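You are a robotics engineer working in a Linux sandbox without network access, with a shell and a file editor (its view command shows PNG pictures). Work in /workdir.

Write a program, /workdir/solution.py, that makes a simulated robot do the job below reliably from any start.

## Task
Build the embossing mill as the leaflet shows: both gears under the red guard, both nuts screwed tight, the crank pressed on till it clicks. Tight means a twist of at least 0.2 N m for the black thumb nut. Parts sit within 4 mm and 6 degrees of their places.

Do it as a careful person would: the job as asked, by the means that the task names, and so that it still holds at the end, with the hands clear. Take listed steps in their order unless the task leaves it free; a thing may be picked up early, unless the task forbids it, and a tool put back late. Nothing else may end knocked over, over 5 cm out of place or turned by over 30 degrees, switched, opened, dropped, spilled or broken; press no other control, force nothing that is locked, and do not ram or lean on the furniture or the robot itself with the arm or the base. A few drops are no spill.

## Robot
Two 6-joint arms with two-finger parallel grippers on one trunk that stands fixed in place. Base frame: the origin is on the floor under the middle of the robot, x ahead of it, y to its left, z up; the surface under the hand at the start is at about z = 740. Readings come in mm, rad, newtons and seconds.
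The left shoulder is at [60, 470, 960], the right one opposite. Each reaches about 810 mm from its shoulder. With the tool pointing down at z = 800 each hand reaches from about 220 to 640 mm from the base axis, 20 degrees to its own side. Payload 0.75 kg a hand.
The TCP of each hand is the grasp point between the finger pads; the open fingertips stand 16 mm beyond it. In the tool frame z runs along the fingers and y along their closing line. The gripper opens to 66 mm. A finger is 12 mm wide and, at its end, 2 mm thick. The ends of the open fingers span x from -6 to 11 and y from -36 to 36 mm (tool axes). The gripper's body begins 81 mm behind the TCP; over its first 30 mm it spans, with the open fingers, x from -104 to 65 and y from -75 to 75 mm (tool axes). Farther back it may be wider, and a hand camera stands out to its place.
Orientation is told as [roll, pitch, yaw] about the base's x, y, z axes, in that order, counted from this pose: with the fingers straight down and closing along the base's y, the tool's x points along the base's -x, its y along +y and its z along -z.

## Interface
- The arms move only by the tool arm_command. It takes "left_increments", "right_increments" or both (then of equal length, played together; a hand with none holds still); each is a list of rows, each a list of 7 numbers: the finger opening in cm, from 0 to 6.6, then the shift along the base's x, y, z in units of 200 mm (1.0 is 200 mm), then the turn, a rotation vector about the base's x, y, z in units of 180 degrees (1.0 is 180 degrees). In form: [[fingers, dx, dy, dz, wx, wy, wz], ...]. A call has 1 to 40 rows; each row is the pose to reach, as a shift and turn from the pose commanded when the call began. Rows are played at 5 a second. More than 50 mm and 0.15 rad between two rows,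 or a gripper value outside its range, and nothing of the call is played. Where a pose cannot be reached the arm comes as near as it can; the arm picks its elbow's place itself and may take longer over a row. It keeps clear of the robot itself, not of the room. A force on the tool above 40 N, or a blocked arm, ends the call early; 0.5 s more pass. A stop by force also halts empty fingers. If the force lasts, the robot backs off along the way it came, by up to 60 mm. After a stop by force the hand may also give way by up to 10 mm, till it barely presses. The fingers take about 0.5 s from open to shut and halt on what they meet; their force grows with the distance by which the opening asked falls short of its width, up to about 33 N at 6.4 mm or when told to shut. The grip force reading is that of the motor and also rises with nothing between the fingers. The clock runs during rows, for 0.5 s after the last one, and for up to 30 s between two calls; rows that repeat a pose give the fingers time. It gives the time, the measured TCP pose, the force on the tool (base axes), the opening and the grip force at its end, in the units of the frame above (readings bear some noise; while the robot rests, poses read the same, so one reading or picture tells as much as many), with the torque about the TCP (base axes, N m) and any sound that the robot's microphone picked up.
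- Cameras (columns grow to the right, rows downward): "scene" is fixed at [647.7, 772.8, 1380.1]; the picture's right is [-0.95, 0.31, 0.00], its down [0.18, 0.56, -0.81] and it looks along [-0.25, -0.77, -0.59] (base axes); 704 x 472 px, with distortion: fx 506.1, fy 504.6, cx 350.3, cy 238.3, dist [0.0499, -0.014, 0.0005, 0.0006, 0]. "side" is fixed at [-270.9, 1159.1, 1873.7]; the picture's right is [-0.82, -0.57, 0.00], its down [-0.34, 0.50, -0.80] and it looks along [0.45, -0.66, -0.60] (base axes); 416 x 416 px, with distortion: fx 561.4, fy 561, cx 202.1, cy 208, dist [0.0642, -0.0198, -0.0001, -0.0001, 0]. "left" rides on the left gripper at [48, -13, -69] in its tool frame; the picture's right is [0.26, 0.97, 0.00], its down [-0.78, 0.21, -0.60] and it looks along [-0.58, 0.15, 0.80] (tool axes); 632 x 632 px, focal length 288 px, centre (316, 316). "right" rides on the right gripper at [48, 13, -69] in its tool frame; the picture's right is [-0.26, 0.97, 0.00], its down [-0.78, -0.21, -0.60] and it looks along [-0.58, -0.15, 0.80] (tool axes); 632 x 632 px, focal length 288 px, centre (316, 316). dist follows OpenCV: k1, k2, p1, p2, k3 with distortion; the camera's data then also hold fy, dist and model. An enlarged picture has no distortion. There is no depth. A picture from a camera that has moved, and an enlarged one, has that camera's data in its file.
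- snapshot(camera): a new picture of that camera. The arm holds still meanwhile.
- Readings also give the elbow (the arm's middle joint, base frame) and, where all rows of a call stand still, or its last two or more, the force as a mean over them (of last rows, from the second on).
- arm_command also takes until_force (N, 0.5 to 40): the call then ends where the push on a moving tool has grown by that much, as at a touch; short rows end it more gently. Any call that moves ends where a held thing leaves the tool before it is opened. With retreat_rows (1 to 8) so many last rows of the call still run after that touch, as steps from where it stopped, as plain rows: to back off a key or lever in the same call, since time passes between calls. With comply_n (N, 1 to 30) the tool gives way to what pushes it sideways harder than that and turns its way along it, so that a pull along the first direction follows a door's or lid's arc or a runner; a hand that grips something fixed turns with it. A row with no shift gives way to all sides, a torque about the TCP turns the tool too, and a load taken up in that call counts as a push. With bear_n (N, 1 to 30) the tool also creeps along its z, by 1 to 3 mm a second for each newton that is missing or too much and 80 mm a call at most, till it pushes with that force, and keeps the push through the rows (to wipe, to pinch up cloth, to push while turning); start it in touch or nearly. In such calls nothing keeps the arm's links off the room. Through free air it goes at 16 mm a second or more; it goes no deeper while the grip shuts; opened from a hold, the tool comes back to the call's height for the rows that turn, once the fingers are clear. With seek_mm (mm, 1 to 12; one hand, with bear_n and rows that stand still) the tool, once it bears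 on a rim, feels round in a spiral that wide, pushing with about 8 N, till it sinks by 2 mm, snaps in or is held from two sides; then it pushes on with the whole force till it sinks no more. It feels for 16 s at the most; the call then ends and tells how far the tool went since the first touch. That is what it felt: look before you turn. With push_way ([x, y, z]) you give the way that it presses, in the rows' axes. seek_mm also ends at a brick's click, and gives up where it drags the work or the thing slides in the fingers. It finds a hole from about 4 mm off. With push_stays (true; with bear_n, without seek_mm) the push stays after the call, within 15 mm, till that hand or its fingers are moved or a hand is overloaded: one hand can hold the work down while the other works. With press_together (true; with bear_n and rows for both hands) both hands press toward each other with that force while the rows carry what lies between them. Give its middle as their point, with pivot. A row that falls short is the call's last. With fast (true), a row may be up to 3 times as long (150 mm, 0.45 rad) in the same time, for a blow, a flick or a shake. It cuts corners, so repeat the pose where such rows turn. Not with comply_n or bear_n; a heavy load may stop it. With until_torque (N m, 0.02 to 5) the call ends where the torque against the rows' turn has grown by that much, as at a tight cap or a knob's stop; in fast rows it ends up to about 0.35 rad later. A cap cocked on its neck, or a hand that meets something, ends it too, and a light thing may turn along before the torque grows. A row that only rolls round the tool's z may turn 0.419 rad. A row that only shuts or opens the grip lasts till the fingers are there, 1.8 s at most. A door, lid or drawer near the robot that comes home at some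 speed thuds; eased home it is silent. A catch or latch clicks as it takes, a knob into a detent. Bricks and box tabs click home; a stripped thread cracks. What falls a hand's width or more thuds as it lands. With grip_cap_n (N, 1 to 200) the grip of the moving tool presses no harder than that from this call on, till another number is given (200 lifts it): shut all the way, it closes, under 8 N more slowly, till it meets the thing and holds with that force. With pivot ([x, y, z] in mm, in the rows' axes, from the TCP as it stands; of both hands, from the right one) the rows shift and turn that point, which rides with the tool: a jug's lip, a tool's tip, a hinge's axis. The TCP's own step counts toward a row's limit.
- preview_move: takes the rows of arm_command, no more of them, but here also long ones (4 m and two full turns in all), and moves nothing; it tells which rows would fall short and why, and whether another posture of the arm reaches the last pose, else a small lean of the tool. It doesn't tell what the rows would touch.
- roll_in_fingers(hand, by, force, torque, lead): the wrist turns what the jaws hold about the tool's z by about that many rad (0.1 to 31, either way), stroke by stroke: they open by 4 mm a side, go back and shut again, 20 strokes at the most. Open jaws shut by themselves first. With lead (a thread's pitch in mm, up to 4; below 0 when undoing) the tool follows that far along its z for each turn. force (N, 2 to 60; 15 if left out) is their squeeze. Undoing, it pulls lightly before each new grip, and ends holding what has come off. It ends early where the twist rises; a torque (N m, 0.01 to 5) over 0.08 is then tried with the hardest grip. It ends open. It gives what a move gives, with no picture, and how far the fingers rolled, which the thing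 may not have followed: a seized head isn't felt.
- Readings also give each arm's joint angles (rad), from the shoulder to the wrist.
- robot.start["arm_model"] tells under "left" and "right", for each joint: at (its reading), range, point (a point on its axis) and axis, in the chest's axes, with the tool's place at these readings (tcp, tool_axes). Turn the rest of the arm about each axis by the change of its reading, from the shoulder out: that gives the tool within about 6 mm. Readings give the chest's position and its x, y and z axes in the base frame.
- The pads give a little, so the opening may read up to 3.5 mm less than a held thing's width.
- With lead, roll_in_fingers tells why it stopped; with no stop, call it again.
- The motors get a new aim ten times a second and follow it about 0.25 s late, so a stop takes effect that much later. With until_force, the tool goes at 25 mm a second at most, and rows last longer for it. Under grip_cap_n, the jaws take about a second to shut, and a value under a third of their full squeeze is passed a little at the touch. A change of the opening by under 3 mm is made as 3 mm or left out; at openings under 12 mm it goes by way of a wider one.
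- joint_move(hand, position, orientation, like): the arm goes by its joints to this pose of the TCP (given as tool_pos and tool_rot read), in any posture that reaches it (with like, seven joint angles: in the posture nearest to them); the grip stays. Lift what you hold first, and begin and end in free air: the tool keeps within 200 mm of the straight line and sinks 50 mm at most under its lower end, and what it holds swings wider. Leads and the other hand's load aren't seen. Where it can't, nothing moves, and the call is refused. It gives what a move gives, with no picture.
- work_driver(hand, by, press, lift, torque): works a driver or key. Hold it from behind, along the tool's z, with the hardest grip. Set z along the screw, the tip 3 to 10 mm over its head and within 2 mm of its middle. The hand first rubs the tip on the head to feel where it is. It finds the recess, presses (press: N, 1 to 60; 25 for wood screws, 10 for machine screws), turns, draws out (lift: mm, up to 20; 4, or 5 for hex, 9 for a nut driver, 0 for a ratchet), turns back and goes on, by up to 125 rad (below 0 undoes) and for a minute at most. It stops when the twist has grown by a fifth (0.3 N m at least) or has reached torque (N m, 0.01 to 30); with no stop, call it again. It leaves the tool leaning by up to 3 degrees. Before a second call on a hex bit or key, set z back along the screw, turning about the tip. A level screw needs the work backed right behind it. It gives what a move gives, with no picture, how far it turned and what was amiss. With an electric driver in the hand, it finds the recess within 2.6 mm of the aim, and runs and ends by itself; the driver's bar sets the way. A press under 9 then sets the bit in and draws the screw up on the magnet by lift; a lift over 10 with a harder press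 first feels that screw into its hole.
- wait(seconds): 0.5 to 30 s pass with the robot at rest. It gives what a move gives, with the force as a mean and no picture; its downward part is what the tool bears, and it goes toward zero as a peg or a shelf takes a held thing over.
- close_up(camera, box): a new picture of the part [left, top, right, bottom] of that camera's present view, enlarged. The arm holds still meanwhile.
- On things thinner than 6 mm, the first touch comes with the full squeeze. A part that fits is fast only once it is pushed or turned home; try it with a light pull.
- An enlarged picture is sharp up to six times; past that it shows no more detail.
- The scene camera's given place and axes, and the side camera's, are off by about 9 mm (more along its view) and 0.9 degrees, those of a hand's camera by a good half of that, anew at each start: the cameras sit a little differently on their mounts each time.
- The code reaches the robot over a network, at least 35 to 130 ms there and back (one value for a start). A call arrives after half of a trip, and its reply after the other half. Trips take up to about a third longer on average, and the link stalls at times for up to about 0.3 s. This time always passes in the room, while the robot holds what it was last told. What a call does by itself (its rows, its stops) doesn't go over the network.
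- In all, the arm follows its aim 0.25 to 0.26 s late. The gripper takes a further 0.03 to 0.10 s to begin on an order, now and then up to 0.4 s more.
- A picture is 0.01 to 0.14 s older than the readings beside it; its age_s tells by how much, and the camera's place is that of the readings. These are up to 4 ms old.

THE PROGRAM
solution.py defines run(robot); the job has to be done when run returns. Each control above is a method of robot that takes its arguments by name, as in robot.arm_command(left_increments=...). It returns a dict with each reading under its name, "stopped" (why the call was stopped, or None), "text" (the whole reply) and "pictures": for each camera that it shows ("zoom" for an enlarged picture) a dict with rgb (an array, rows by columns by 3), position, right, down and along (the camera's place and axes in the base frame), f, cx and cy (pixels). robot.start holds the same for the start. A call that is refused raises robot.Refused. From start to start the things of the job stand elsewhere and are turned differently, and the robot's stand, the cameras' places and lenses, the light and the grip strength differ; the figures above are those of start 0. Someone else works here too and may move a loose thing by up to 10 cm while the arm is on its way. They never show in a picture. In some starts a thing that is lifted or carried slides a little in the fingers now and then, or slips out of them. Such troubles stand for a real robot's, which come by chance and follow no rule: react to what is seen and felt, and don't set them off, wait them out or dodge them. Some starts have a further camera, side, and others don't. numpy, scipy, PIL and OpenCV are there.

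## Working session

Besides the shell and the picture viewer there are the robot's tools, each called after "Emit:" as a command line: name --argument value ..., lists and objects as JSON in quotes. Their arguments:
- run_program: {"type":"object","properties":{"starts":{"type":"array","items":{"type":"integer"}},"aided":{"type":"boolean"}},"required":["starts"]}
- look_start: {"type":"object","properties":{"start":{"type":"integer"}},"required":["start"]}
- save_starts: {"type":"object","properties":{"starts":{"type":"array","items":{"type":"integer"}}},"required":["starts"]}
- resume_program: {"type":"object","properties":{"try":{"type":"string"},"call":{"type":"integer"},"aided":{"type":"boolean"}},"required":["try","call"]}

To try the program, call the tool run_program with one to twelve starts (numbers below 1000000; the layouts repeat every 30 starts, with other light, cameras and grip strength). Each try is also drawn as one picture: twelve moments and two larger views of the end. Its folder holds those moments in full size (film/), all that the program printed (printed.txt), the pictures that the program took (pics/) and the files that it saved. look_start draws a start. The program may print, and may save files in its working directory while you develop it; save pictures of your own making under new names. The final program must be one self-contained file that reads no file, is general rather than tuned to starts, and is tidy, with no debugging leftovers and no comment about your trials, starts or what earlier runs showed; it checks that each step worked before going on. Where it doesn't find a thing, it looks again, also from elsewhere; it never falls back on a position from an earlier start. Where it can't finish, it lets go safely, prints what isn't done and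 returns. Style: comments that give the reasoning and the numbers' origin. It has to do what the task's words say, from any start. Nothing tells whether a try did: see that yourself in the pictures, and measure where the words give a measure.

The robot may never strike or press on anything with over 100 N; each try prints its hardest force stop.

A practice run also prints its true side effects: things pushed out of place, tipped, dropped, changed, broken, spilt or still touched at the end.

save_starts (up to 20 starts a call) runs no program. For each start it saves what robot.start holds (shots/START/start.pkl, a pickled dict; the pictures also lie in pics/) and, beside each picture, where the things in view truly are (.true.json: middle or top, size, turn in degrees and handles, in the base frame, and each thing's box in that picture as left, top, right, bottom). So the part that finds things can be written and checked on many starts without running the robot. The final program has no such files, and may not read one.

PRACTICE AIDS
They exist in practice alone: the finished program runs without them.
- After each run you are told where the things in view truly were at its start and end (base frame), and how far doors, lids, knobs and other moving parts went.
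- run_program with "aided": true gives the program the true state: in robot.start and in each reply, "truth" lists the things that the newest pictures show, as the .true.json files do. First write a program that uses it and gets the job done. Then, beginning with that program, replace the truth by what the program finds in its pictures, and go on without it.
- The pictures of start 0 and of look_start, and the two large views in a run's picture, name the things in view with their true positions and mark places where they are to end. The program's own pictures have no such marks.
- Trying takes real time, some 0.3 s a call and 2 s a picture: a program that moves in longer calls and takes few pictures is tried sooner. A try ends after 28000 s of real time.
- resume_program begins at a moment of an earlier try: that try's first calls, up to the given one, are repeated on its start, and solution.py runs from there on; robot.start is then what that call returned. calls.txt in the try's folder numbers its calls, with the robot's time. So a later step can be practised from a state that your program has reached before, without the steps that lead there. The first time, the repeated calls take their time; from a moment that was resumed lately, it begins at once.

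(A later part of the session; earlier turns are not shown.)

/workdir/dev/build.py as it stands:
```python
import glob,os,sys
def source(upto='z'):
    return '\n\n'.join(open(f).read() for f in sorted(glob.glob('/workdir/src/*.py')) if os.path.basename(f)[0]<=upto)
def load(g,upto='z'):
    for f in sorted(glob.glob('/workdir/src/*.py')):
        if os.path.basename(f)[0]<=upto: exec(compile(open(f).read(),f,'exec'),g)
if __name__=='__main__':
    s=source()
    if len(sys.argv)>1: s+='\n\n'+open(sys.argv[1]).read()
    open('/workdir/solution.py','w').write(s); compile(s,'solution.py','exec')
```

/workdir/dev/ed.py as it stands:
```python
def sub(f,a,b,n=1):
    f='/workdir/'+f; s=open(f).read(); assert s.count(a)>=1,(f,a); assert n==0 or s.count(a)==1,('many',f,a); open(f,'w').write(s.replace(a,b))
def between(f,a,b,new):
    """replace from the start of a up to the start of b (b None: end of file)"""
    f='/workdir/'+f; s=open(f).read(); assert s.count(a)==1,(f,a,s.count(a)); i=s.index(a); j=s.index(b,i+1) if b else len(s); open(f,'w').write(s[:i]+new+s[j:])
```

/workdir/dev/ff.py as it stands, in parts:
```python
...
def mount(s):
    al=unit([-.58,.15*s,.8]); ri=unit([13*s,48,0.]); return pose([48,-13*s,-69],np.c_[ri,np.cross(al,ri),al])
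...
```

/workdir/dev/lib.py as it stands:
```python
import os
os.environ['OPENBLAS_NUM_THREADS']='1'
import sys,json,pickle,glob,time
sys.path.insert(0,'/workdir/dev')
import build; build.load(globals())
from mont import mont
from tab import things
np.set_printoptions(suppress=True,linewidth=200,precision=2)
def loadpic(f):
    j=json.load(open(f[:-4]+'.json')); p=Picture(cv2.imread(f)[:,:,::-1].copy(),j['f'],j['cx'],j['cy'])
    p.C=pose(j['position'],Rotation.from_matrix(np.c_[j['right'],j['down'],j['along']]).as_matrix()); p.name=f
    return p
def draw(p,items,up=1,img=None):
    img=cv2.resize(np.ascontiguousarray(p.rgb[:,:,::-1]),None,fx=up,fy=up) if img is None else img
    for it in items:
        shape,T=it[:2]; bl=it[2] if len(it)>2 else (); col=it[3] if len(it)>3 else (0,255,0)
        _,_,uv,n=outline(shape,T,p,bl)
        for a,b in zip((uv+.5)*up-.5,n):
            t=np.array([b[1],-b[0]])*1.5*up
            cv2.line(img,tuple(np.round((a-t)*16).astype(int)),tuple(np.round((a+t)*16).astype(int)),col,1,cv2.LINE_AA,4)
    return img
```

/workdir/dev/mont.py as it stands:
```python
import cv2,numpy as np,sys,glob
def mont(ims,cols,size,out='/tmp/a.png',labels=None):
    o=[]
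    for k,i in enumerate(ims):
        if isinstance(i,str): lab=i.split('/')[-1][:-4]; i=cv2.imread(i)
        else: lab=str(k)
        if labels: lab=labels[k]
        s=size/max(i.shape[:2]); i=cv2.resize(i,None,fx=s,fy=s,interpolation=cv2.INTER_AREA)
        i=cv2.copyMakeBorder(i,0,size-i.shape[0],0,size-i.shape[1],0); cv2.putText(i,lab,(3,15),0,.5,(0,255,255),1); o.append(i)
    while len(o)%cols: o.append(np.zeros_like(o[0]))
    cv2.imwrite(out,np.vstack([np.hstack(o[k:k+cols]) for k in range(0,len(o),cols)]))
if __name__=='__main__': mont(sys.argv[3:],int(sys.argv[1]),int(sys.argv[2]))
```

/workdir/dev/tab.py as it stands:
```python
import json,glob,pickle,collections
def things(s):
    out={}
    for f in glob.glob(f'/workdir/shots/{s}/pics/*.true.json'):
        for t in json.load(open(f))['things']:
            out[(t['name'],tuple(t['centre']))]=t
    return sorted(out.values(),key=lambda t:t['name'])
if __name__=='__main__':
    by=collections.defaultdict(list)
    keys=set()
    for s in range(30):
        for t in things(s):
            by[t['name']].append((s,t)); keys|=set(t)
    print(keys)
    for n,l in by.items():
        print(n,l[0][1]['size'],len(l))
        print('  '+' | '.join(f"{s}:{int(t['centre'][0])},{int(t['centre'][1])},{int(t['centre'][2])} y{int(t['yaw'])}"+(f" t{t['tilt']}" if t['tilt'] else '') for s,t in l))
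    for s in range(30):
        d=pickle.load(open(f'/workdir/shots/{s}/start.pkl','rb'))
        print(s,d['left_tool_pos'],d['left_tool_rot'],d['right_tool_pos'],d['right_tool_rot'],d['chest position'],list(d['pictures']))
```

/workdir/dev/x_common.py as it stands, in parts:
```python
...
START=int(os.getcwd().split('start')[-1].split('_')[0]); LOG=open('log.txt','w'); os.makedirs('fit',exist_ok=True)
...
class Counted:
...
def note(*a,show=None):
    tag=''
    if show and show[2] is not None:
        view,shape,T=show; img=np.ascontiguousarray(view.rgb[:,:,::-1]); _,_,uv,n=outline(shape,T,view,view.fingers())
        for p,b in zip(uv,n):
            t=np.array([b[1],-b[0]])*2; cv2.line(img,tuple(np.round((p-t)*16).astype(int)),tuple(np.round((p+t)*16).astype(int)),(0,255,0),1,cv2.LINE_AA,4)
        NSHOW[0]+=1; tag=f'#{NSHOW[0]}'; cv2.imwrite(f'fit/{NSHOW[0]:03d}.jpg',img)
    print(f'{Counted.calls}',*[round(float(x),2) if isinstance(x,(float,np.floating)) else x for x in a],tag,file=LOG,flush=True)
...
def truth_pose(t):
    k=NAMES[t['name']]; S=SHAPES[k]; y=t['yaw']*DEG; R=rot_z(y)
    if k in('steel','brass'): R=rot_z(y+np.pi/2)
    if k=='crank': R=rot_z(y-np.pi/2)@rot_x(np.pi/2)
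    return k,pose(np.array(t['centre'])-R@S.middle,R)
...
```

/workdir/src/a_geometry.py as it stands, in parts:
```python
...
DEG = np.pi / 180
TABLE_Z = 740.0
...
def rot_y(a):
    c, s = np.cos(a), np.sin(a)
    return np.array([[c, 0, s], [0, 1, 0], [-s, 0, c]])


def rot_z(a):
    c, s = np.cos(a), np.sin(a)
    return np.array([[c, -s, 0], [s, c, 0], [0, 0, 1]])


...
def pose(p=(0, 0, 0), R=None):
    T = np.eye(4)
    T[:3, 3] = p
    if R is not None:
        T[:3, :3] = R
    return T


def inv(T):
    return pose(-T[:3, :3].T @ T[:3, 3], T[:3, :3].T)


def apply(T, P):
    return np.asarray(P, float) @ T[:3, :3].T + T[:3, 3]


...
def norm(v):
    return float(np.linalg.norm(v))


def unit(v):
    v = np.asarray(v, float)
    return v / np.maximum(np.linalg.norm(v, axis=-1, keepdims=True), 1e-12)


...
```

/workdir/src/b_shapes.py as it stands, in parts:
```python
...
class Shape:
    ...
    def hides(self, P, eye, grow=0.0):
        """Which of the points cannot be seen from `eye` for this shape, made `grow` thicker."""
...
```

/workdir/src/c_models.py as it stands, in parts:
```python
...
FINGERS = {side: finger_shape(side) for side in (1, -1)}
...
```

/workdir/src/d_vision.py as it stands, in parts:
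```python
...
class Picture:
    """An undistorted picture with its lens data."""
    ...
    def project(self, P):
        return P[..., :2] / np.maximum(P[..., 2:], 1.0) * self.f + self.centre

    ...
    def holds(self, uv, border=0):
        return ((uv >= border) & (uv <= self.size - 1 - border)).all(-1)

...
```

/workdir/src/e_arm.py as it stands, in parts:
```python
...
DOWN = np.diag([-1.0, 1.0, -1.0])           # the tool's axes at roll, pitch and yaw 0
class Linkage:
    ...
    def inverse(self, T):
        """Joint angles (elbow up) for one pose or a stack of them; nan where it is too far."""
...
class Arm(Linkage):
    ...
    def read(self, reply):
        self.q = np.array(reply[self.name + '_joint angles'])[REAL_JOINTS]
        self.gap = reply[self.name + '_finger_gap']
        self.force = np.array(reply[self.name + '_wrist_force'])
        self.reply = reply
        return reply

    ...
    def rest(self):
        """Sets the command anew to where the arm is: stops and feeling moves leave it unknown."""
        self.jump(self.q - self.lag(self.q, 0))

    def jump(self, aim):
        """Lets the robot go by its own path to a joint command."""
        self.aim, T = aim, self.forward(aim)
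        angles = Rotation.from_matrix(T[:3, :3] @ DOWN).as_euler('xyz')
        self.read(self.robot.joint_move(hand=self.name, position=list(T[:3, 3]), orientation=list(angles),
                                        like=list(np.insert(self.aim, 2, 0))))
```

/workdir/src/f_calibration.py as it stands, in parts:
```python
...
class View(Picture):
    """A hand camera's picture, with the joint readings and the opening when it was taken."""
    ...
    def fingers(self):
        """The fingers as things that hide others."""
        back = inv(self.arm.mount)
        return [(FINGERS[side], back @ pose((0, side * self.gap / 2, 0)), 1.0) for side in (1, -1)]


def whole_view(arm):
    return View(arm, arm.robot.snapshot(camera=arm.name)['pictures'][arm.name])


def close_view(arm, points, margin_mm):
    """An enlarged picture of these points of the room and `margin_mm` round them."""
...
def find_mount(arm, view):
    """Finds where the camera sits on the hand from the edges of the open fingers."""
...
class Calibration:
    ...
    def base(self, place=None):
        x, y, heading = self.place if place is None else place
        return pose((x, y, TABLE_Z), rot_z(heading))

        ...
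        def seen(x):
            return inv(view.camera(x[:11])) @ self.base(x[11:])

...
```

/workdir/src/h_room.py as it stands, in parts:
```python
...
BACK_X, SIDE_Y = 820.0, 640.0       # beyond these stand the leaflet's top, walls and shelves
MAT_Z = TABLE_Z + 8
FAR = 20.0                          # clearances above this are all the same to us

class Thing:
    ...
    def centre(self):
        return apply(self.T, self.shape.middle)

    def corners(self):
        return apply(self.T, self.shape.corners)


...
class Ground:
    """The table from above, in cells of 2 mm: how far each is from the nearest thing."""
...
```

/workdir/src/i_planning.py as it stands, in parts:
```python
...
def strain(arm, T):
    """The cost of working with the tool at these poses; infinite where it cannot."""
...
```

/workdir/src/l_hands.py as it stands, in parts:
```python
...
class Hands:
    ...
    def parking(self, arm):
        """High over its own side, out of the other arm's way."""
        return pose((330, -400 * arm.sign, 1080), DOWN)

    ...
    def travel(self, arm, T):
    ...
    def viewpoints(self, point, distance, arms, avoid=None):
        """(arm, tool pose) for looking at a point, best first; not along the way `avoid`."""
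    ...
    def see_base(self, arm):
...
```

```bash
cd /workdir
python3 dev/mont.py 4 400 shots/{0,3,7,12}/pics/000_left.png shots/{2,5,9,13,17,22,26,28}/pics/000_scene.png
```

```text
(no output)
```

View /tmp/a.png

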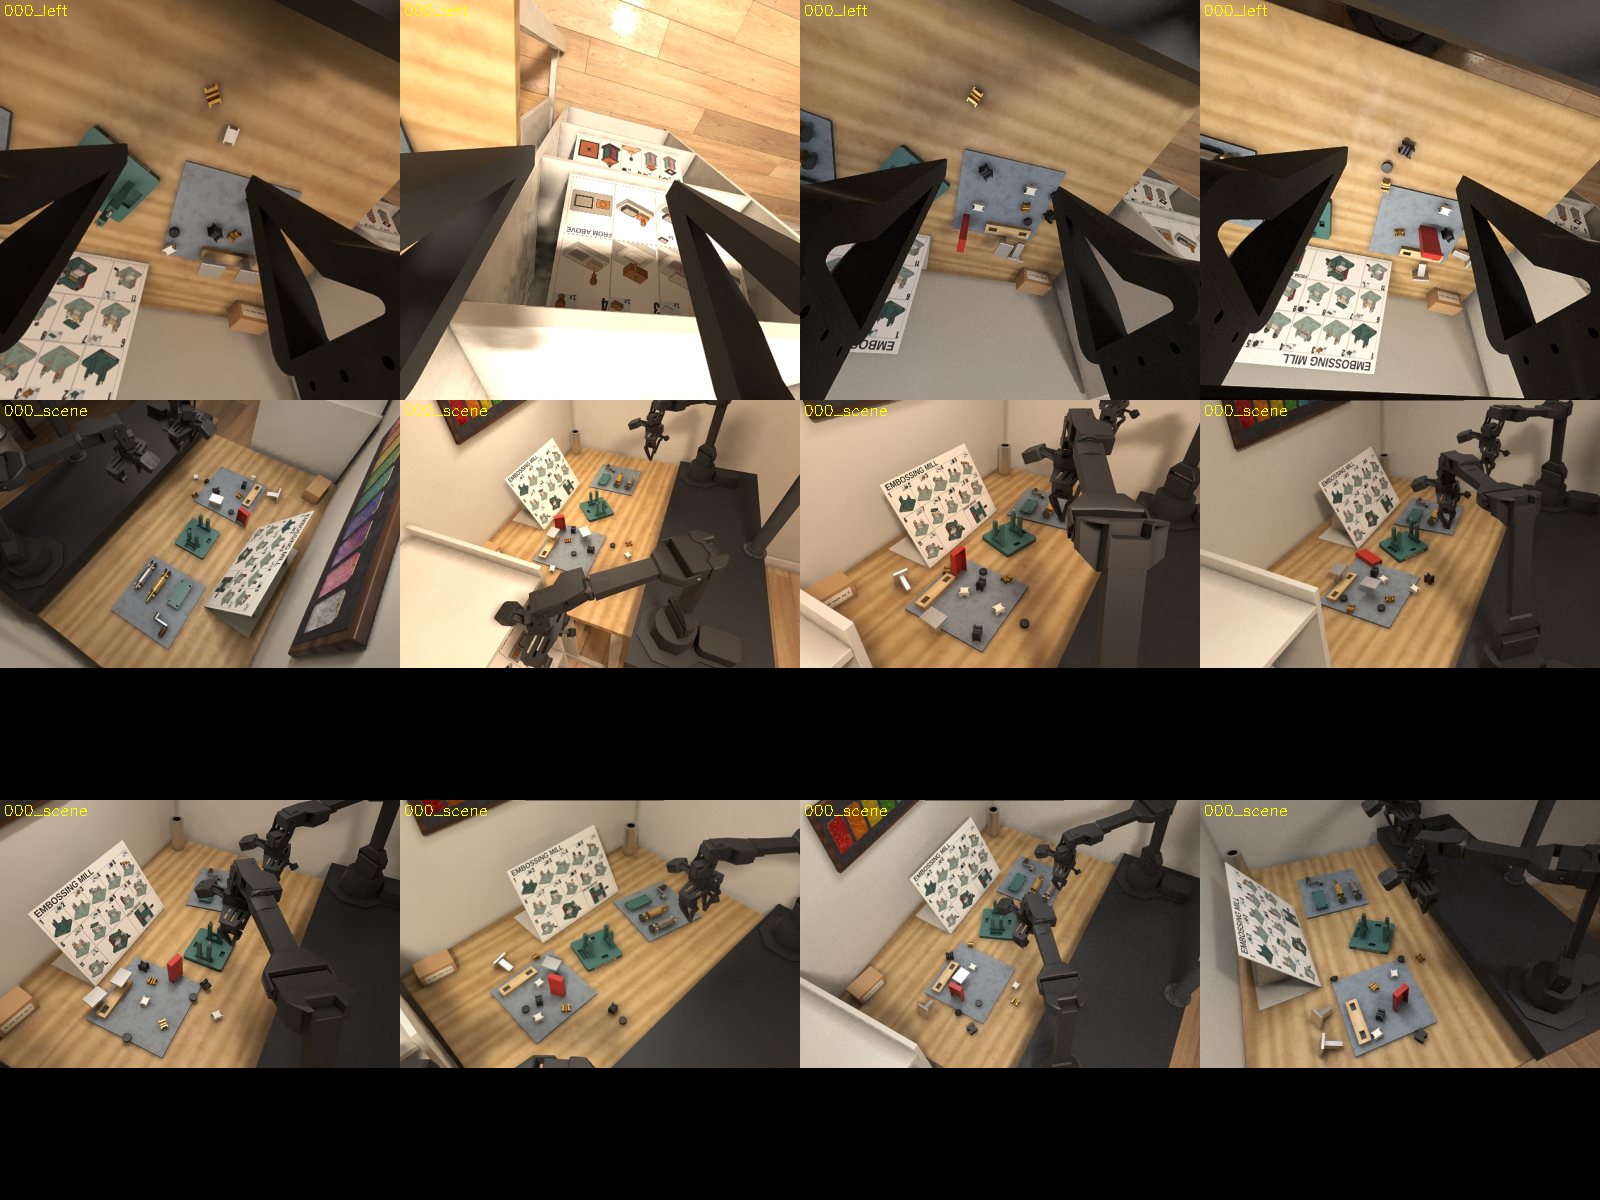

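```bash
cd /workdir && cat > dev/cover.py <<'E'
from lib import *
st=pickle.load(open('/workdir/shots/0/start.pkl','rb'))
class R: start=st
a=Arm(R,'left')
g=np.stack(np.meshgrid(np.arange(220,781,20.),np.arange(-60,541,20.),[755.]),-1).reshape(-1,3)
allp=np.array([t['centre'] for s in range(30) for t in things(s)]); allp[:,1]=abs(allp[:,1])
bases=np.array([t['centre'] for s in range(30) for t in things(s) if 'base' in t['name']])
def vis(T,P,marg=22,ang=48):
    C=T@a.mount; Q=apply(inv(C),P); uv=Q[:,:2]/Q[:,2:]*288+316; ok=(Q[:,2]>0)&(uv>20).all(1)&(uv<612).all(1)
    d=P-C[:3,3]; ok&=(-unit(d)[:,2]>np.cos(ang*DEG))&(np.linalg.norm(d,axis=1)<560)
    Pt=apply(inv(T),P)
    for s in(1,-1): ok&=~FINGERS[s].hides(Pt-Y*s*33,a.mount[:3,3]-Y*s*33,marg*.22)
    return ok
C=[]
for x,y,z,tilt,head,yaw in itertools.product((300,360,420,480,540,600),(60,140,220,300,380),(980,1040,1100),(0,.25,.5),(0,),(-1.6,-1.2,-.8,-.4,0,.4,.8,1.2,1.6)):
    h=np.arctan2(y-470,x-60); T=pose((x,y,z),rot_z(h)@rot_y(-tilt)@rot_z(yaw-h)@DOWN); c=strain(a,T[None])[0]
    if c<1.0: C.append(((x,y,z,tilt,yaw),T,c,vis(T,g),vis(T,bases,45,55).mean(),vis(T,bases*(1,-1,1),45,55).mean()))
print(len(C))
V=np.array([c[3] for c in C]); E=np.array([(c[1]@a.mount)[:3,3] for c in C]); D=unit(g[None]-E[:,None]); bv=np.array([c[4]+c[5] for c in C])
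w=1+np.array([(np.linalg.norm(allp[:,:2]-p[:2],axis=1)<40).sum()>0 for p in g])*3
def score(S):
    one=V[S].any(0); two=np.zeros(len(g),bool)
    for i,j in itertools.combinations(S,2): two|=V[i]&V[j]&((D[i]*D[j]).sum(1)<np.cos(18*DEG))
    return ((one*1.+two)*w).sum()/w.sum()/2+.01*bv[S].sum(),(one*w).sum()/w.sum(),(two*w).sum()/w.sum()
rng=np.random.default_rng(0)
for n in(3,4):
  for rep in range(2):
    S=list(rng.integers(len(C),size=n))
    for it in range(3):
        for k in range(n): S[k]=max(range(len(C)),key=lambda i:score(S[:k]+[i]+S[k+1:])[0])
    print(n,np.round(score(S),3),[(C[i][0],round(C[i][4],1),round(C[i][5],1)) for i in S])
E
cd dev && time python3 cover.py
```

```text
1800
3 [0.93 0.97 0.82] [((480, 220, 1100, 0.5, 1.6), np.float64(0.4), np.float64(1.0)), ((480, 380, 1100, 0, -1.2), np.float64(0.0), np.float64(0.3)), ((300, 140, 1040, 0.5, 1.6), np.float64(0.8), np.float64(0.9))]
3 [0.93 0.97 0.82] [((480, 220, 1100, 0.5, 1.6), np.float64(0.4), np.float64(1.0)), ((480, 380, 1100, 0, -1.2), np.float64(0.0), np.float64(0.3)), ((300, 140, 1040, 0.5, 1.6), np.float64(0.8), np.float64(0.9))]
4 [0.99 0.99 0.91] [((420, 60, 1040, 0.25, 1.6), np.float64(0.8), np.float64(0.9)), ((300, 220, 1100, 0.5, 1.6), np.float64(0.5), np.float64(1.0)), ((540, 220, 1100, 0.5, 1.6), np.float64(0.3), np.float64(0.9)), ((480, 380, 1100, 0, -0.8), np.float64(0.0), np.float64(0.0))]
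4 [0.98 0.98 0.9 ] [((300, 300, 1100, 0, -0.4), np.float64(0.0), np.float64(0.1)), ((480, 300, 1100, 0, -1.2), np.float64(0.4), np.float64(0.5)), ((540, 140, 1040, 0.5, 1.6), np.float64(0.8), np.float64(0.9)), ((360, 140, 1040, 0.5, 1.6), np.float64(0.8), np.float64(1.0))]
real	0m13.419s
user	0m13.132s
sys	0m0.171s
```

```bash
cd /workdir && df -h . | tail -1 && du -sh runs shots && cat > dev/col0.py <<'E'
from lib import *
out=[]
for s in range(30):
    for cam in('left','right'):
        f=f'/workdir/shots/{s}/pics/000_{cam}.png'; im=cv2.imread(f)[:,:,::-1].astype(np.float32)
        L=np.log(cv2.blur(im,(3,3))+4); a=L[...,0]-L[...,1]; b=L[...,2]-L[...,1]
        for t in json.load(open(f[:-4]+'.true.json'))['things']:
            if 'base' in t['name']:
                l,u,r,d=t['box']; A=a[u:d,l:r]; B=b[u:d,l:r]; m=A<-.15
                if m.sum()>300: out.append((s,cam[0],np.percentile(A[m],[10,50,90]).round(2),np.percentile(B[m],[10,50,90]).round(2),int(m.sum()),int((a<-.15).sum())))
for o in out[::4]: print(*o)
E
cd dev && python3 col0.py
```

```text
/dev/vda        252G  2.7G   79G   4% /
1022M	runs
167M	shotsTraceback (most recent call last):
  File "/workdir/dev/col0.py", line 9, in <module>
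    l,u,r,d=t['box']; A=a[u:d,l:r]; B=b[u:d,l:r]; m=A<-.15
            ~^^^^^^^
KeyError: 'box'
```

```bash
cd /workdir/dev && sed -i "s/if 'base' in t\['name'\]:/if 'base' in t['name'] and 'box' in t:/" col0.py && python3 col0.py
```

```text
0 l [-0.32 -0.22 -0.18] [-0.18 -0.11 -0.1 ] 5160 6772
2 l [-0.32 -0.27 -0.19] [-0.13 -0.1  -0.08] 4751 6117
4 r [-0.34 -0.22 -0.18] [-0.17 -0.09 -0.08] 8019 12041
7 l [-0.34 -0.31 -0.21] [-0.1  -0.03 -0.01] 1568 2397
9 l [-0.27 -0.25 -0.19] [-0.17 -0.15 -0.14] 1303 2724
11 l [-0.32 -0.31 -0.23] [-0.11 -0.09 -0.08] 1179 3013
13 l [-0.34 -0.3  -0.21] [-0.13 -0.1  -0.09] 1652 2518
15 l [-0.29 -0.26 -0.2 ] [-0.17 -0.15 -0.14] 1841 3203
17 l [-0.43 -0.21 -0.17] [-0.2  -0.1  -0.09] 7578 9459
19 l [-0.38 -0.26 -0.17] [-0.24 -0.14 -0.13] 7928 9159
21 l [-0.32 -0.26 -0.18] [-0.27 -0.19 -0.16] 848 1371
23 r [-0.51 -0.36 -0.24] [-0.11 -0.04 -0.03] 4103 6570
25 r [-0.35 -0.21 -0.17] [-0.15 -0.06 -0.05] 6052 8473
27 r [-0.44 -0.32 -0.23] [-0.22 -0.11 -0.09] 7289 11089
29 r [-0.25 -0.2  -0.16] [-0.2  -0.13 -0.12] 2631 3847
```

```bash
cd /workdir && cat > src/j_topview.py <<'E'
# ----------------------------------------------------------------------------------------
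# The table from above: a whole picture laid flat on it tells where something stands.
# ----------------------------------------------------------------------------------------

class TopView:
    """The colours that a picture shows at the ground's cells; `seen` where it shows them well."""

    def __init__(self, view):
        camera = view.camera()
        self.eye = camera[:3, 3]
        P = apply(inv(camera), GROUND_POINTS)
        uv = view.project(P)
        self.seen = view.holds(uv, 2) & (P[..., 2] > 0) & (unit(self.eye - GROUND_POINTS)[..., 2] > np.cos(55 * DEG))
        for shape, place, _ in view.fingers():
            back = inv(place)
            self.seen[self.seen] = ~shape.hides(apply(back, P[self.seen]), back[:3, 3], 2.0)
        image = cv2.GaussianBlur(view.rgb.astype(np.float32), (0, 0), 0.6)
        self.log = np.log(cv2.remap(image, uv.astype(np.float32), None, cv2.INTER_LINEAR) + 4)

    def greenest(self):
        """The middle of the base, as the one green patch of its size; None if there is none."""
        green = self.seen & (self.log @ (-0.5, 1, -0.5) > 0.09) & (GROUND_POINTS[..., 0] < LEAFLET_X)
        share = cv2.GaussianBlur(green.astype(np.float32), (0, 0), 50 / Ground.CELL)
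        cell = np.unravel_index(share.argmax(), share.shape)
        if share[cell] < 0.4:       # the top plate, at a quarter of the base's area, gives 0.28
            return None
        return GROUND_POINTS[cell] + (self.eye - GROUND_POINTS[cell]) * 20 / (self.eye[2] - MAT_Z)
E
python3 - <<'E'
import sys; sys.path.insert(0,'dev')
from ed import *
sub('src/h_room.py','''MAT_Z = TABLE_Z + 8
''','''LEAFLET_X = 700.0                   # the leaflet's foot
MAT_Z = TABLE_Z + 8
''')
open('src/h_room.py','a').write('''

GROUND_POINTS = np.insert(np.indices((400, 650)).transpose(1, 2, 0) * Ground.CELL + Ground.CORNER, 2, MAT_Z, 2)
''')
E
cat > dev/x_survey.py <<'E'
exec(open('/workdir/dev/x_common.py').read())
LOOKOUTS=((300,140,1040,.5,1.6),(480,220,1100,.5,1.6),(480,380,1100,0,-1.2),(300,300,1100,0,-.4))
def lookout(arm,x,y,z,tilt,yaw):
    s=-arm.sign; h=np.arctan2(y-470,x-60)*s
    return pose((x,y*s,z),rot_z(h)@rot_y(-tilt)@rot_z(yaw*s-h)@DOWN)
def run(robot):
    robot=Counted(robot); job=Hands(robot); rec=[]; c=job.calibration
    for a in job.arms:
        note('mount',find_mount(a,View(a,robot.start['pictures'][a.name]))); a.jump(a.inverse(job.parking(a)))
    def keep(tag,v): rec.append(dict(tag=tag,arm=v.arm.name,q=v.q,gap=v.gap,f=v.f,centre=v.centre,png=cv2.imencode('.png',v.rgb)[1]))
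    found=False; rng=np.random.default_rng(START)
    for a in job.arms:
        for k,L in enumerate(LOOKOUTS):
            job.travel(a,lookout(a,*L)); v=whole_view(a); keep(('wide',k),v)
            if not found:
                at=TopView(v).greenest(); note('green',at)
                if at is not None:
                    c.place=np.r_[at[:2],0]; c.cov[22:,22:]=np.diag([20**2,20**2,9]); job.base.T=c.base(); keep(('base',k),close_view(a,job.base.corners(),20))
                    t0=time.process_time(); found=job.see_base(a); note('cpu',time.process_time()-t0)
                    if found: job.things.append(job.base)
            elif TopView(v).seen[tuple(((job.base.centre()[:2]-Ground.CORNER)/2).astype(int))]: job.see_base(a)
            tv=TopView(v)
            for i,t in enumerate(true_things(START%30)):
                p=np.array(t['centre']); p0=p+(p-tv.eye)*(p[2]-MAT_Z)/(tv.eye[2]-p[2])
                if i and (p[1]>-100)==(a.name=='left') and (k<2 or a.name=='left') and tv.seen[tuple(((p0[:2]-Ground.CORNER)/2).astype(int))]:
                    keep(('zoom',k,i),close_view(a,p[None]+rng.normal(0,3,3),max(t['size'])/2+22))
        views=job.viewpoints(job.base.centre(),280,[a]); a_,T=next(views); job.travel(a,T); job.see_base(a)
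        a_,T=next(job.viewpoints(job.base.centre(),260,[a],avoid=unit(job.base.centre()-apply(T,a.mount[:3,3])))); job.travel(a,T); job.see_base(a)
    t=true_things(START%30)[0]; note('BASE',c.place*(1,1,1/DEG),truth_pose(t)[1][:2,3],t['yaw'],Counted.clock)
    pickle.dump(dict(rec=rec,errors=[a.errors for a in job.arms],mounts=[a.mount for a in job.arms],place=c.place,start={k:v for k,v in robot.start.items()}),open('survey.pkl','wb'))
_run=run
def run(robot):
    try: _run(robot)
    except Exception:
        import traceback; note(traceback.format_exc()[-900:]); print('EXC')
E
python3 dev/build.py dev/x_survey.py
```

```text
(no output)
```

Emit:
run_program --starts '[2,3,11]'

```text
start 2: the program ran to its end; ended at 47 s after 77 calls; force stops 0; side effects: none; picture: runs/027_start2/film.png
truly, at the start (base frame, mm): mill base middle [487.0, -25.0, 798.0], turned 91.0 degrees; bronze bearing middle [352.0, 161.0, 752.0], turned -32.0 degrees; bronze bearing middle [532.0, 269.0, 755.0], turned 164.0 degrees; black spacer bearing middle [427.0, 228.0, 763.0], turned 135.0 degrees; black spacer bearing middle [522.0, 331.0, 763.0], turned -166.0 degrees; white top bearing middle [293.0, 258.0, 749.0], turned -139.0 degrees; white top bearing middle [535.0, 405.0, 754.0], turned -179.0 degrees; plain steel roller middle [409.0, -282.0, 769.0], turned -179.0 degrees; engraved brass roller middle [476.0, -289.0, 769.0], turned -179.0 degrees; top plate middle [563.0, -268.0, 760.0], turned -89.0 degrees; feed table middle [664.0, 358.0, 755.0], turned 97.0 degrees; feed table middle [466.0, 162.0, 778.0], turned -171.0 degrees; gear guard middle [609.0, 141.0, 797.0], turned -102.0 degrees; black thumb nut middle [352.0, 265.0, 751.0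], turned -91.0 degrees; black thumb nut middle [544.0, 167.0, 755.0], turned -148.0 degrees; crank middle [565.0, -399.0, 758.0], turned 1.0 degrees
truly, at the end (base frame, mm): mill base middle [487.0, -25.0, 798.0], turned 91.0 degrees; bronze bearing middle [352.0, 161.0, 752.0], turned -32.0 degrees; bronze bearing middle [532.0, 269.0, 755.0], turned 164.0 degrees; black spacer bearing middle [427.0, 228.0, 763.0], turned 135.0 degrees; black spacer bearing middle [522.0, 331.0, 763.0], turned -166.0 degrees; white top bearing middle [293.0, 258.0, 749.0], turned -139.0 degrees; white top bearing middle [535.0, 405.0, 754.0], turned -179.0 degrees; plain steel roller middle [409.0, -282.0, 769.0], turned -179.0 degrees; engraved brass roller middle [476.0, -289.0, 769.0], turned -179.0 degrees; top plate middle [563.0, -268.0, 760.0], turned -89.0 degrees; feed table middle [664.0, 358.0, 755.0], turned 97.0 degrees; feed table middle [466.0, 162.0, 778.0], turned -171.0 degrees; gear guard middle [609.0, 141.0, 797.0], turned -102.0 degrees; black thumb nut middle [352.0, 265.0, 751.0], turned -91.0 degrees; black thumb nut middle [544.0, 167.0, 755.0], turned -148.0 degrees; crank middle [565.0, -399.0, 758.0], turned 1.0 degrees

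start 3: the program ran to its end; ended at 53 s after 74 calls; force stops 0; side effects: none; picture: runs/027_start3/film.png
truly, at the start (base frame, mm): mill base middle [451.0, 14.0, 798.0], turned 40.0 degrees; bronze bearing middle [391.0, 155.0, 747.0], turned -15.0 degrees; bronze bearing middle [589.0, 246.0, 755.0], turned -50.0 degrees; black spacer bearing middle [252.0, 144.0, 755.0], turned 31.0 degrees; black spacer bearing middle [547.0, 238.0, 763.0], turned 3.0 degrees; white top bearing middle [485.0, 271.0, 757.0], turned 8.0 degrees; white top bearing middle [548.0, 315.0, 757.0], turned 59.0 degrees; plain steel roller middle [432.0, -261.0, 769.0], turned 173.0 degrees; engraved brass roller middle [497.0, -279.0, 769.0], turned 173.0 degrees; top plate middle [587.0, -271.0, 760.0], turned -97.0 degrees; feed table middle [642.0, 360.0, 778.0], turned -87.0 degrees; feed table middle [679.0, 273.0, 778.0], turned -110.0 degrees; gear guard middle [665.0, 80.0, 749.0], turned -143.0 degrees; black thumb nut middle [302.0, 167.0, 747.0], turned 120.0 degrees; black thumb nut middle [537.0, 398.0, 755.0], turned -44.0 degrees; crank middle [569.0, -401.0, 758.0], turned -7.0 degrees
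truly, at the end (base frame, mm): mill base middle [451.0, 14.0, 798.0], turned 40.0 degrees; bronze bearing middle [391.0, 155.0, 747.0], turned -15.0 degrees; bronze bearing middle [589.0, 246.0, 755.0], turned -50.0 degrees; black spacer bearing middle [252.0, 144.0, 755.0], turned 31.0 degrees; black spacer bearing middle [547.0, 238.0, 763.0], turned 3.0 degrees; white top bearing middle [485.0, 271.0, 757.0], turned 8.0 degrees; white top bearing middle [548.0, 315.0, 757.0], turned 59.0 degrees; plain steel roller middle [432.0, -261.0, 769.0], turned 173.0 degrees; engraved brass roller middle [497.0, -279.0, 769.0], turned 173.0 degrees; top plate middle [587.0, -271.0, 760.0], turned -97.0 degrees; feed table middle [642.0, 360.0, 778.0], turned -87.0 degrees; feed table middle [679.0, 273.0, 778.0], turned -110.0 degrees; gear guard middle [665.0, 80.0, 749.0], turned -143.0 degrees; black thumb nut middle [302.0, 167.0, 747.0], turned 120.0 degrees; black thumb nut middle [537.0, 398.0, 755.0], turned -44.0 degrees; crank middle [569.0, -401.0, 758.0], turned -7.0 degrees

start 11: the program ran to its end; ended at 49 s after 75 calls; force stops 0; side effects: none; picture: runs/027_start11/film.png
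truly, at the start (base frame, mm): mill base middle [553.0, -4.0, 798.0], turned -108.0 degrees; bronze bearing middle [322.0, 133.0, 747.0], turned -94.0 degrees; bronze bearing middle [552.0, 156.0, 755.0], turned -127.0 degrees; black spacer bearing middle [450.0, 127.0, 760.0], turned -23.0 degrees; black spacer bearing middle [575.0, 343.0, 763.0], turned -124.0 degrees; white top bearing middle [435.0, 251.0, 757.0], turned 69.0 degrees; white top bearing middle [563.0, 415.0, 750.0], turned -55.0 degrees; plain steel roller middle [464.0, -258.0, 769.0], turned 172.0 degrees; engraved brass roller middle [529.0, -277.0, 769.0], turned 172.0 degrees; top plate middle [619.0, -270.0, 760.0], turned -98.0 degrees; feed table middle [673.0, 375.0, 778.0], turned 66.0 degrees; feed table middle [603.0, 246.0, 778.0], turned -163.0 degrees; gear guard middle [707.0, 235.0, 749.0], turned -109.0 degrees; black thumb nut middle [440.0, 206.0, 755.0], turned 105.0 degrees; black thumb nut middle [531.0, 240.0, 755.0], turned -81.0 degrees; crank middle [599.0, -400.0, 758.0], turned -8.0 degrees
truly, at the end (base frame, mm): mill base middle [553.0, -4.0, 798.0], turned -108.0 degrees; bronze bearing middle [322.0, 133.0, 747.0], turned -94.0 degrees; bronze bearing middle [552.0, 156.0, 755.0], turned -127.0 degrees; black spacer bearing middle [450.0, 127.0, 760.0], turned -23.0 degrees; black spacer bearing middle [575.0, 343.0, 763.0], turned -124.0 degrees; white top bearing middle [435.0, 251.0, 757.0], turned 69.0 degrees; white top bearing middle [563.0, 415.0, 750.0], turned -55.0 degrees; plain steel roller middle [464.0, -258.0, 769.0], turned 172.0 degrees; engraved brass roller middle [529.0, -277.0, 769.0], turned 172.0 degrees; top plate middle [619.0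, -270.0, 760.0], turned -98.0 degrees; feed table middle [673.0, 375.0, 778.0], turned 66.0 degrees; feed table middle [603.0, 246.0, 778.0], turned -163.0 degrees; gear guard middle [707.0, 235.0, 749.0], turned -109.0 degrees; black thumb nut middle [440.0, 206.0, 755.0], turned 105.0 degrees; black thumb nut middle [531.0, 240.0, 755.0], turned -81.0 degrees; crank middle [599.0, -400.0, 758.0], turned -8.0 degrees
```

```bash
cd /workdir && for r in runs/027_*; do grep -E "mount|green|BASE|cpu|Error|Trace" $r/log.txt | cut -c1-120 | tr '\n' ';'; grep -E " base |surprise" $r/log.txt | awk '{printf "%s ",$3}'; echo; done
cat > dev/sv.py <<'E'
from lib import *
NAMES={'mill base':'base','bronze bearing':'bronze','black spacer bearing':'spacer','white top bearing':'white','plain steel roller':'steel','engraved brass roller':'brass','top plate':'plate','feed table':'table','gear guard':'guard','black thumb nut':'nut','crank':'crank'}
def note(*a,**k): pass
import builtins; builtins.note=note
def load_survey(run):
    d=pickle.load(open(run+'/survey.pkl','rb'))
    class R: start=d['start']
    arms={n:Arm(R,n) for n in('left','right')}
    for a,e,m in zip(arms.values(),d['errors'],d['mounts']): a.errors,a.mount=e,m
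    views=[]
    for r in d['rec']:
        v=View.__new__(View); Picture.__init__(v,cv2.imdecode(r['png'],1),r['f'],*(r['centre']+.5)); v.arm,v.gap,v.q,v.tag=arms[r['arm']],r['gap'],r['q'],r['tag']; views.append(v)
    return arms,views,d['place'],things(int(run.split('start')[-1])%30)
def surveys(): return sorted((os.path.dirname(f) for f in glob.glob('/workdir/runs/*/survey.pkl')),key=lambda r:int(r.split('start')[-1])%30)
E
cat > dev/sv1.py <<'E'
from sv import *
arms,views,place,T=load_survey(sys.argv[1]); ims=[]
for v in views:
    if v.tag[0]=='wide':
        t=TopView(v); im=(np.exp(t.log)*t.seen[...,None]).clip(0,255).astype(np.uint8)[:,:,::-1]; ims.append(im[30:370,250:630] if v.arm.name=='left' else im[30:370,30:410])
cv2.imwrite('/tmp/a.png',np.vstack([np.hstack(ims[:4]),np.hstack(ims[4:8])]))
E
cd dev && python3 sv1.py ../runs/027_start2
```

```text
0 mount 0.88 ;1 mount 0.77 ;5 green [564.5  -0.5 768.0] ;7 cpu 1.12 ;75 BASE [ 547.8  -13.5 -108.7] [450.0 127.0] -23.0 49.0 ;0.79 3.06 0.83 2.42 0.78 10.84 0.77 3.41 0.73 7.82 0.8 0.33 0.79 2.27 0.75 14.84 0.76 4.14 0.78 12.48 0.75 3.97 
0 mount 0.85 ;1 mount 0.79 ;5 green [502.0 -19.8 768.0] ;7 cpu 1.23 ;77 BASE [484.4 -15.7  90.8] [427.0 228.0] 135.0 46.8 ;0.81 1.95 0.79 9.4 0.79 4.67 0.73 4.71 0.81 1.07 0.82 3.22 0.78 6.98 0.77 5.4 0.76 4.7 
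0 mount 0.85 ;1 mount 0.79 ;5 green [441.4  35.2 768.0] ;7 cpu 1.21 ;74 BASE [458.3  20.1  40.2] [252.0 144.0] 31.0 52.4 ;0.78 3.75 0.76 2.09 0.77 26.94 0.76 10.63 0.76 2.67 0.78 1.97 0.79 25.07 0.75 7.53 
```

View /tmp/a.png

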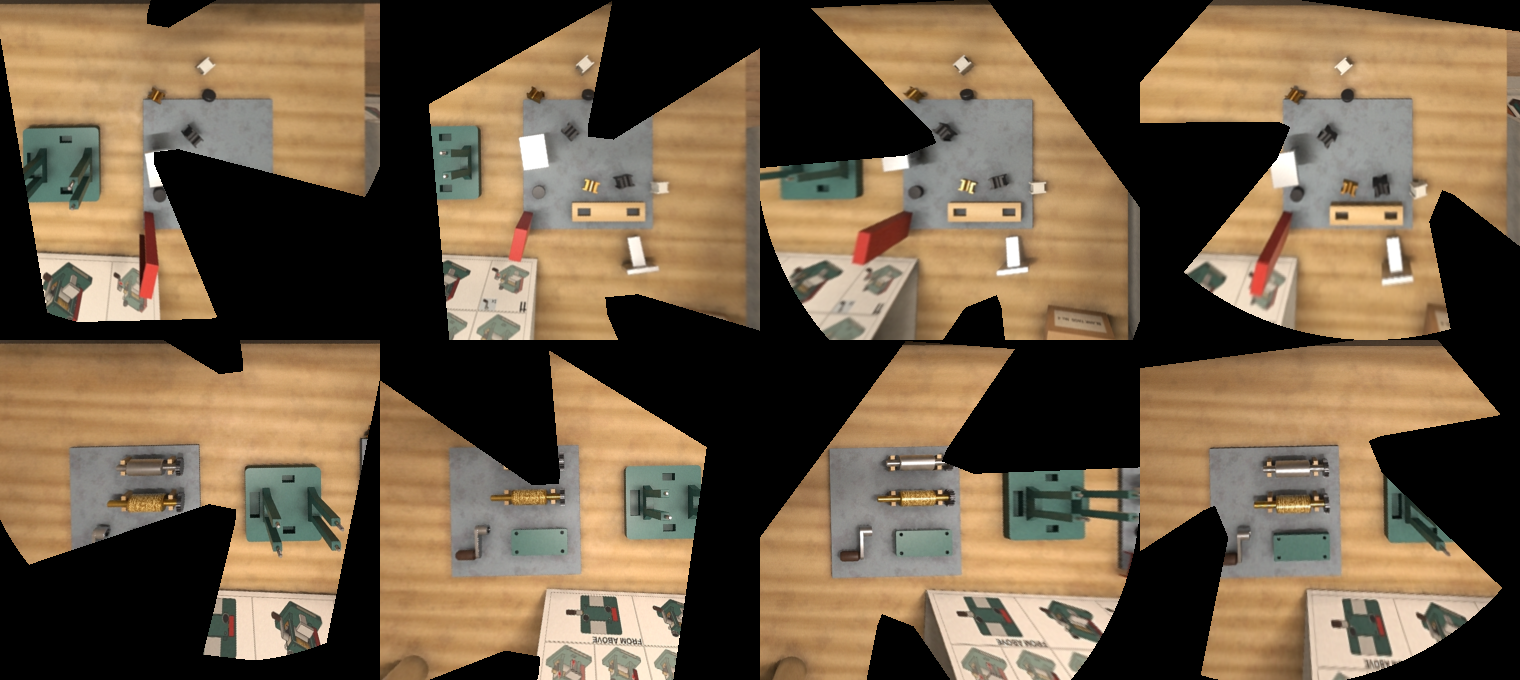

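```bash
cd /workdir && python3 - <<'E'
import sys; sys.path.insert(0,'dev')
from ed import *
sub('dev/x_survey.py',"if i and (p[1]","if 'base' not in t['name'] and (p[1]")
sub('dev/x_survey.py',"t=true_things(START%30)[0];","t=[t for t in true_things(START%30) if 'base' in t['name']][0];")
E
python3 dev/build.py dev/x_survey.py
```

```text
(no output)
```

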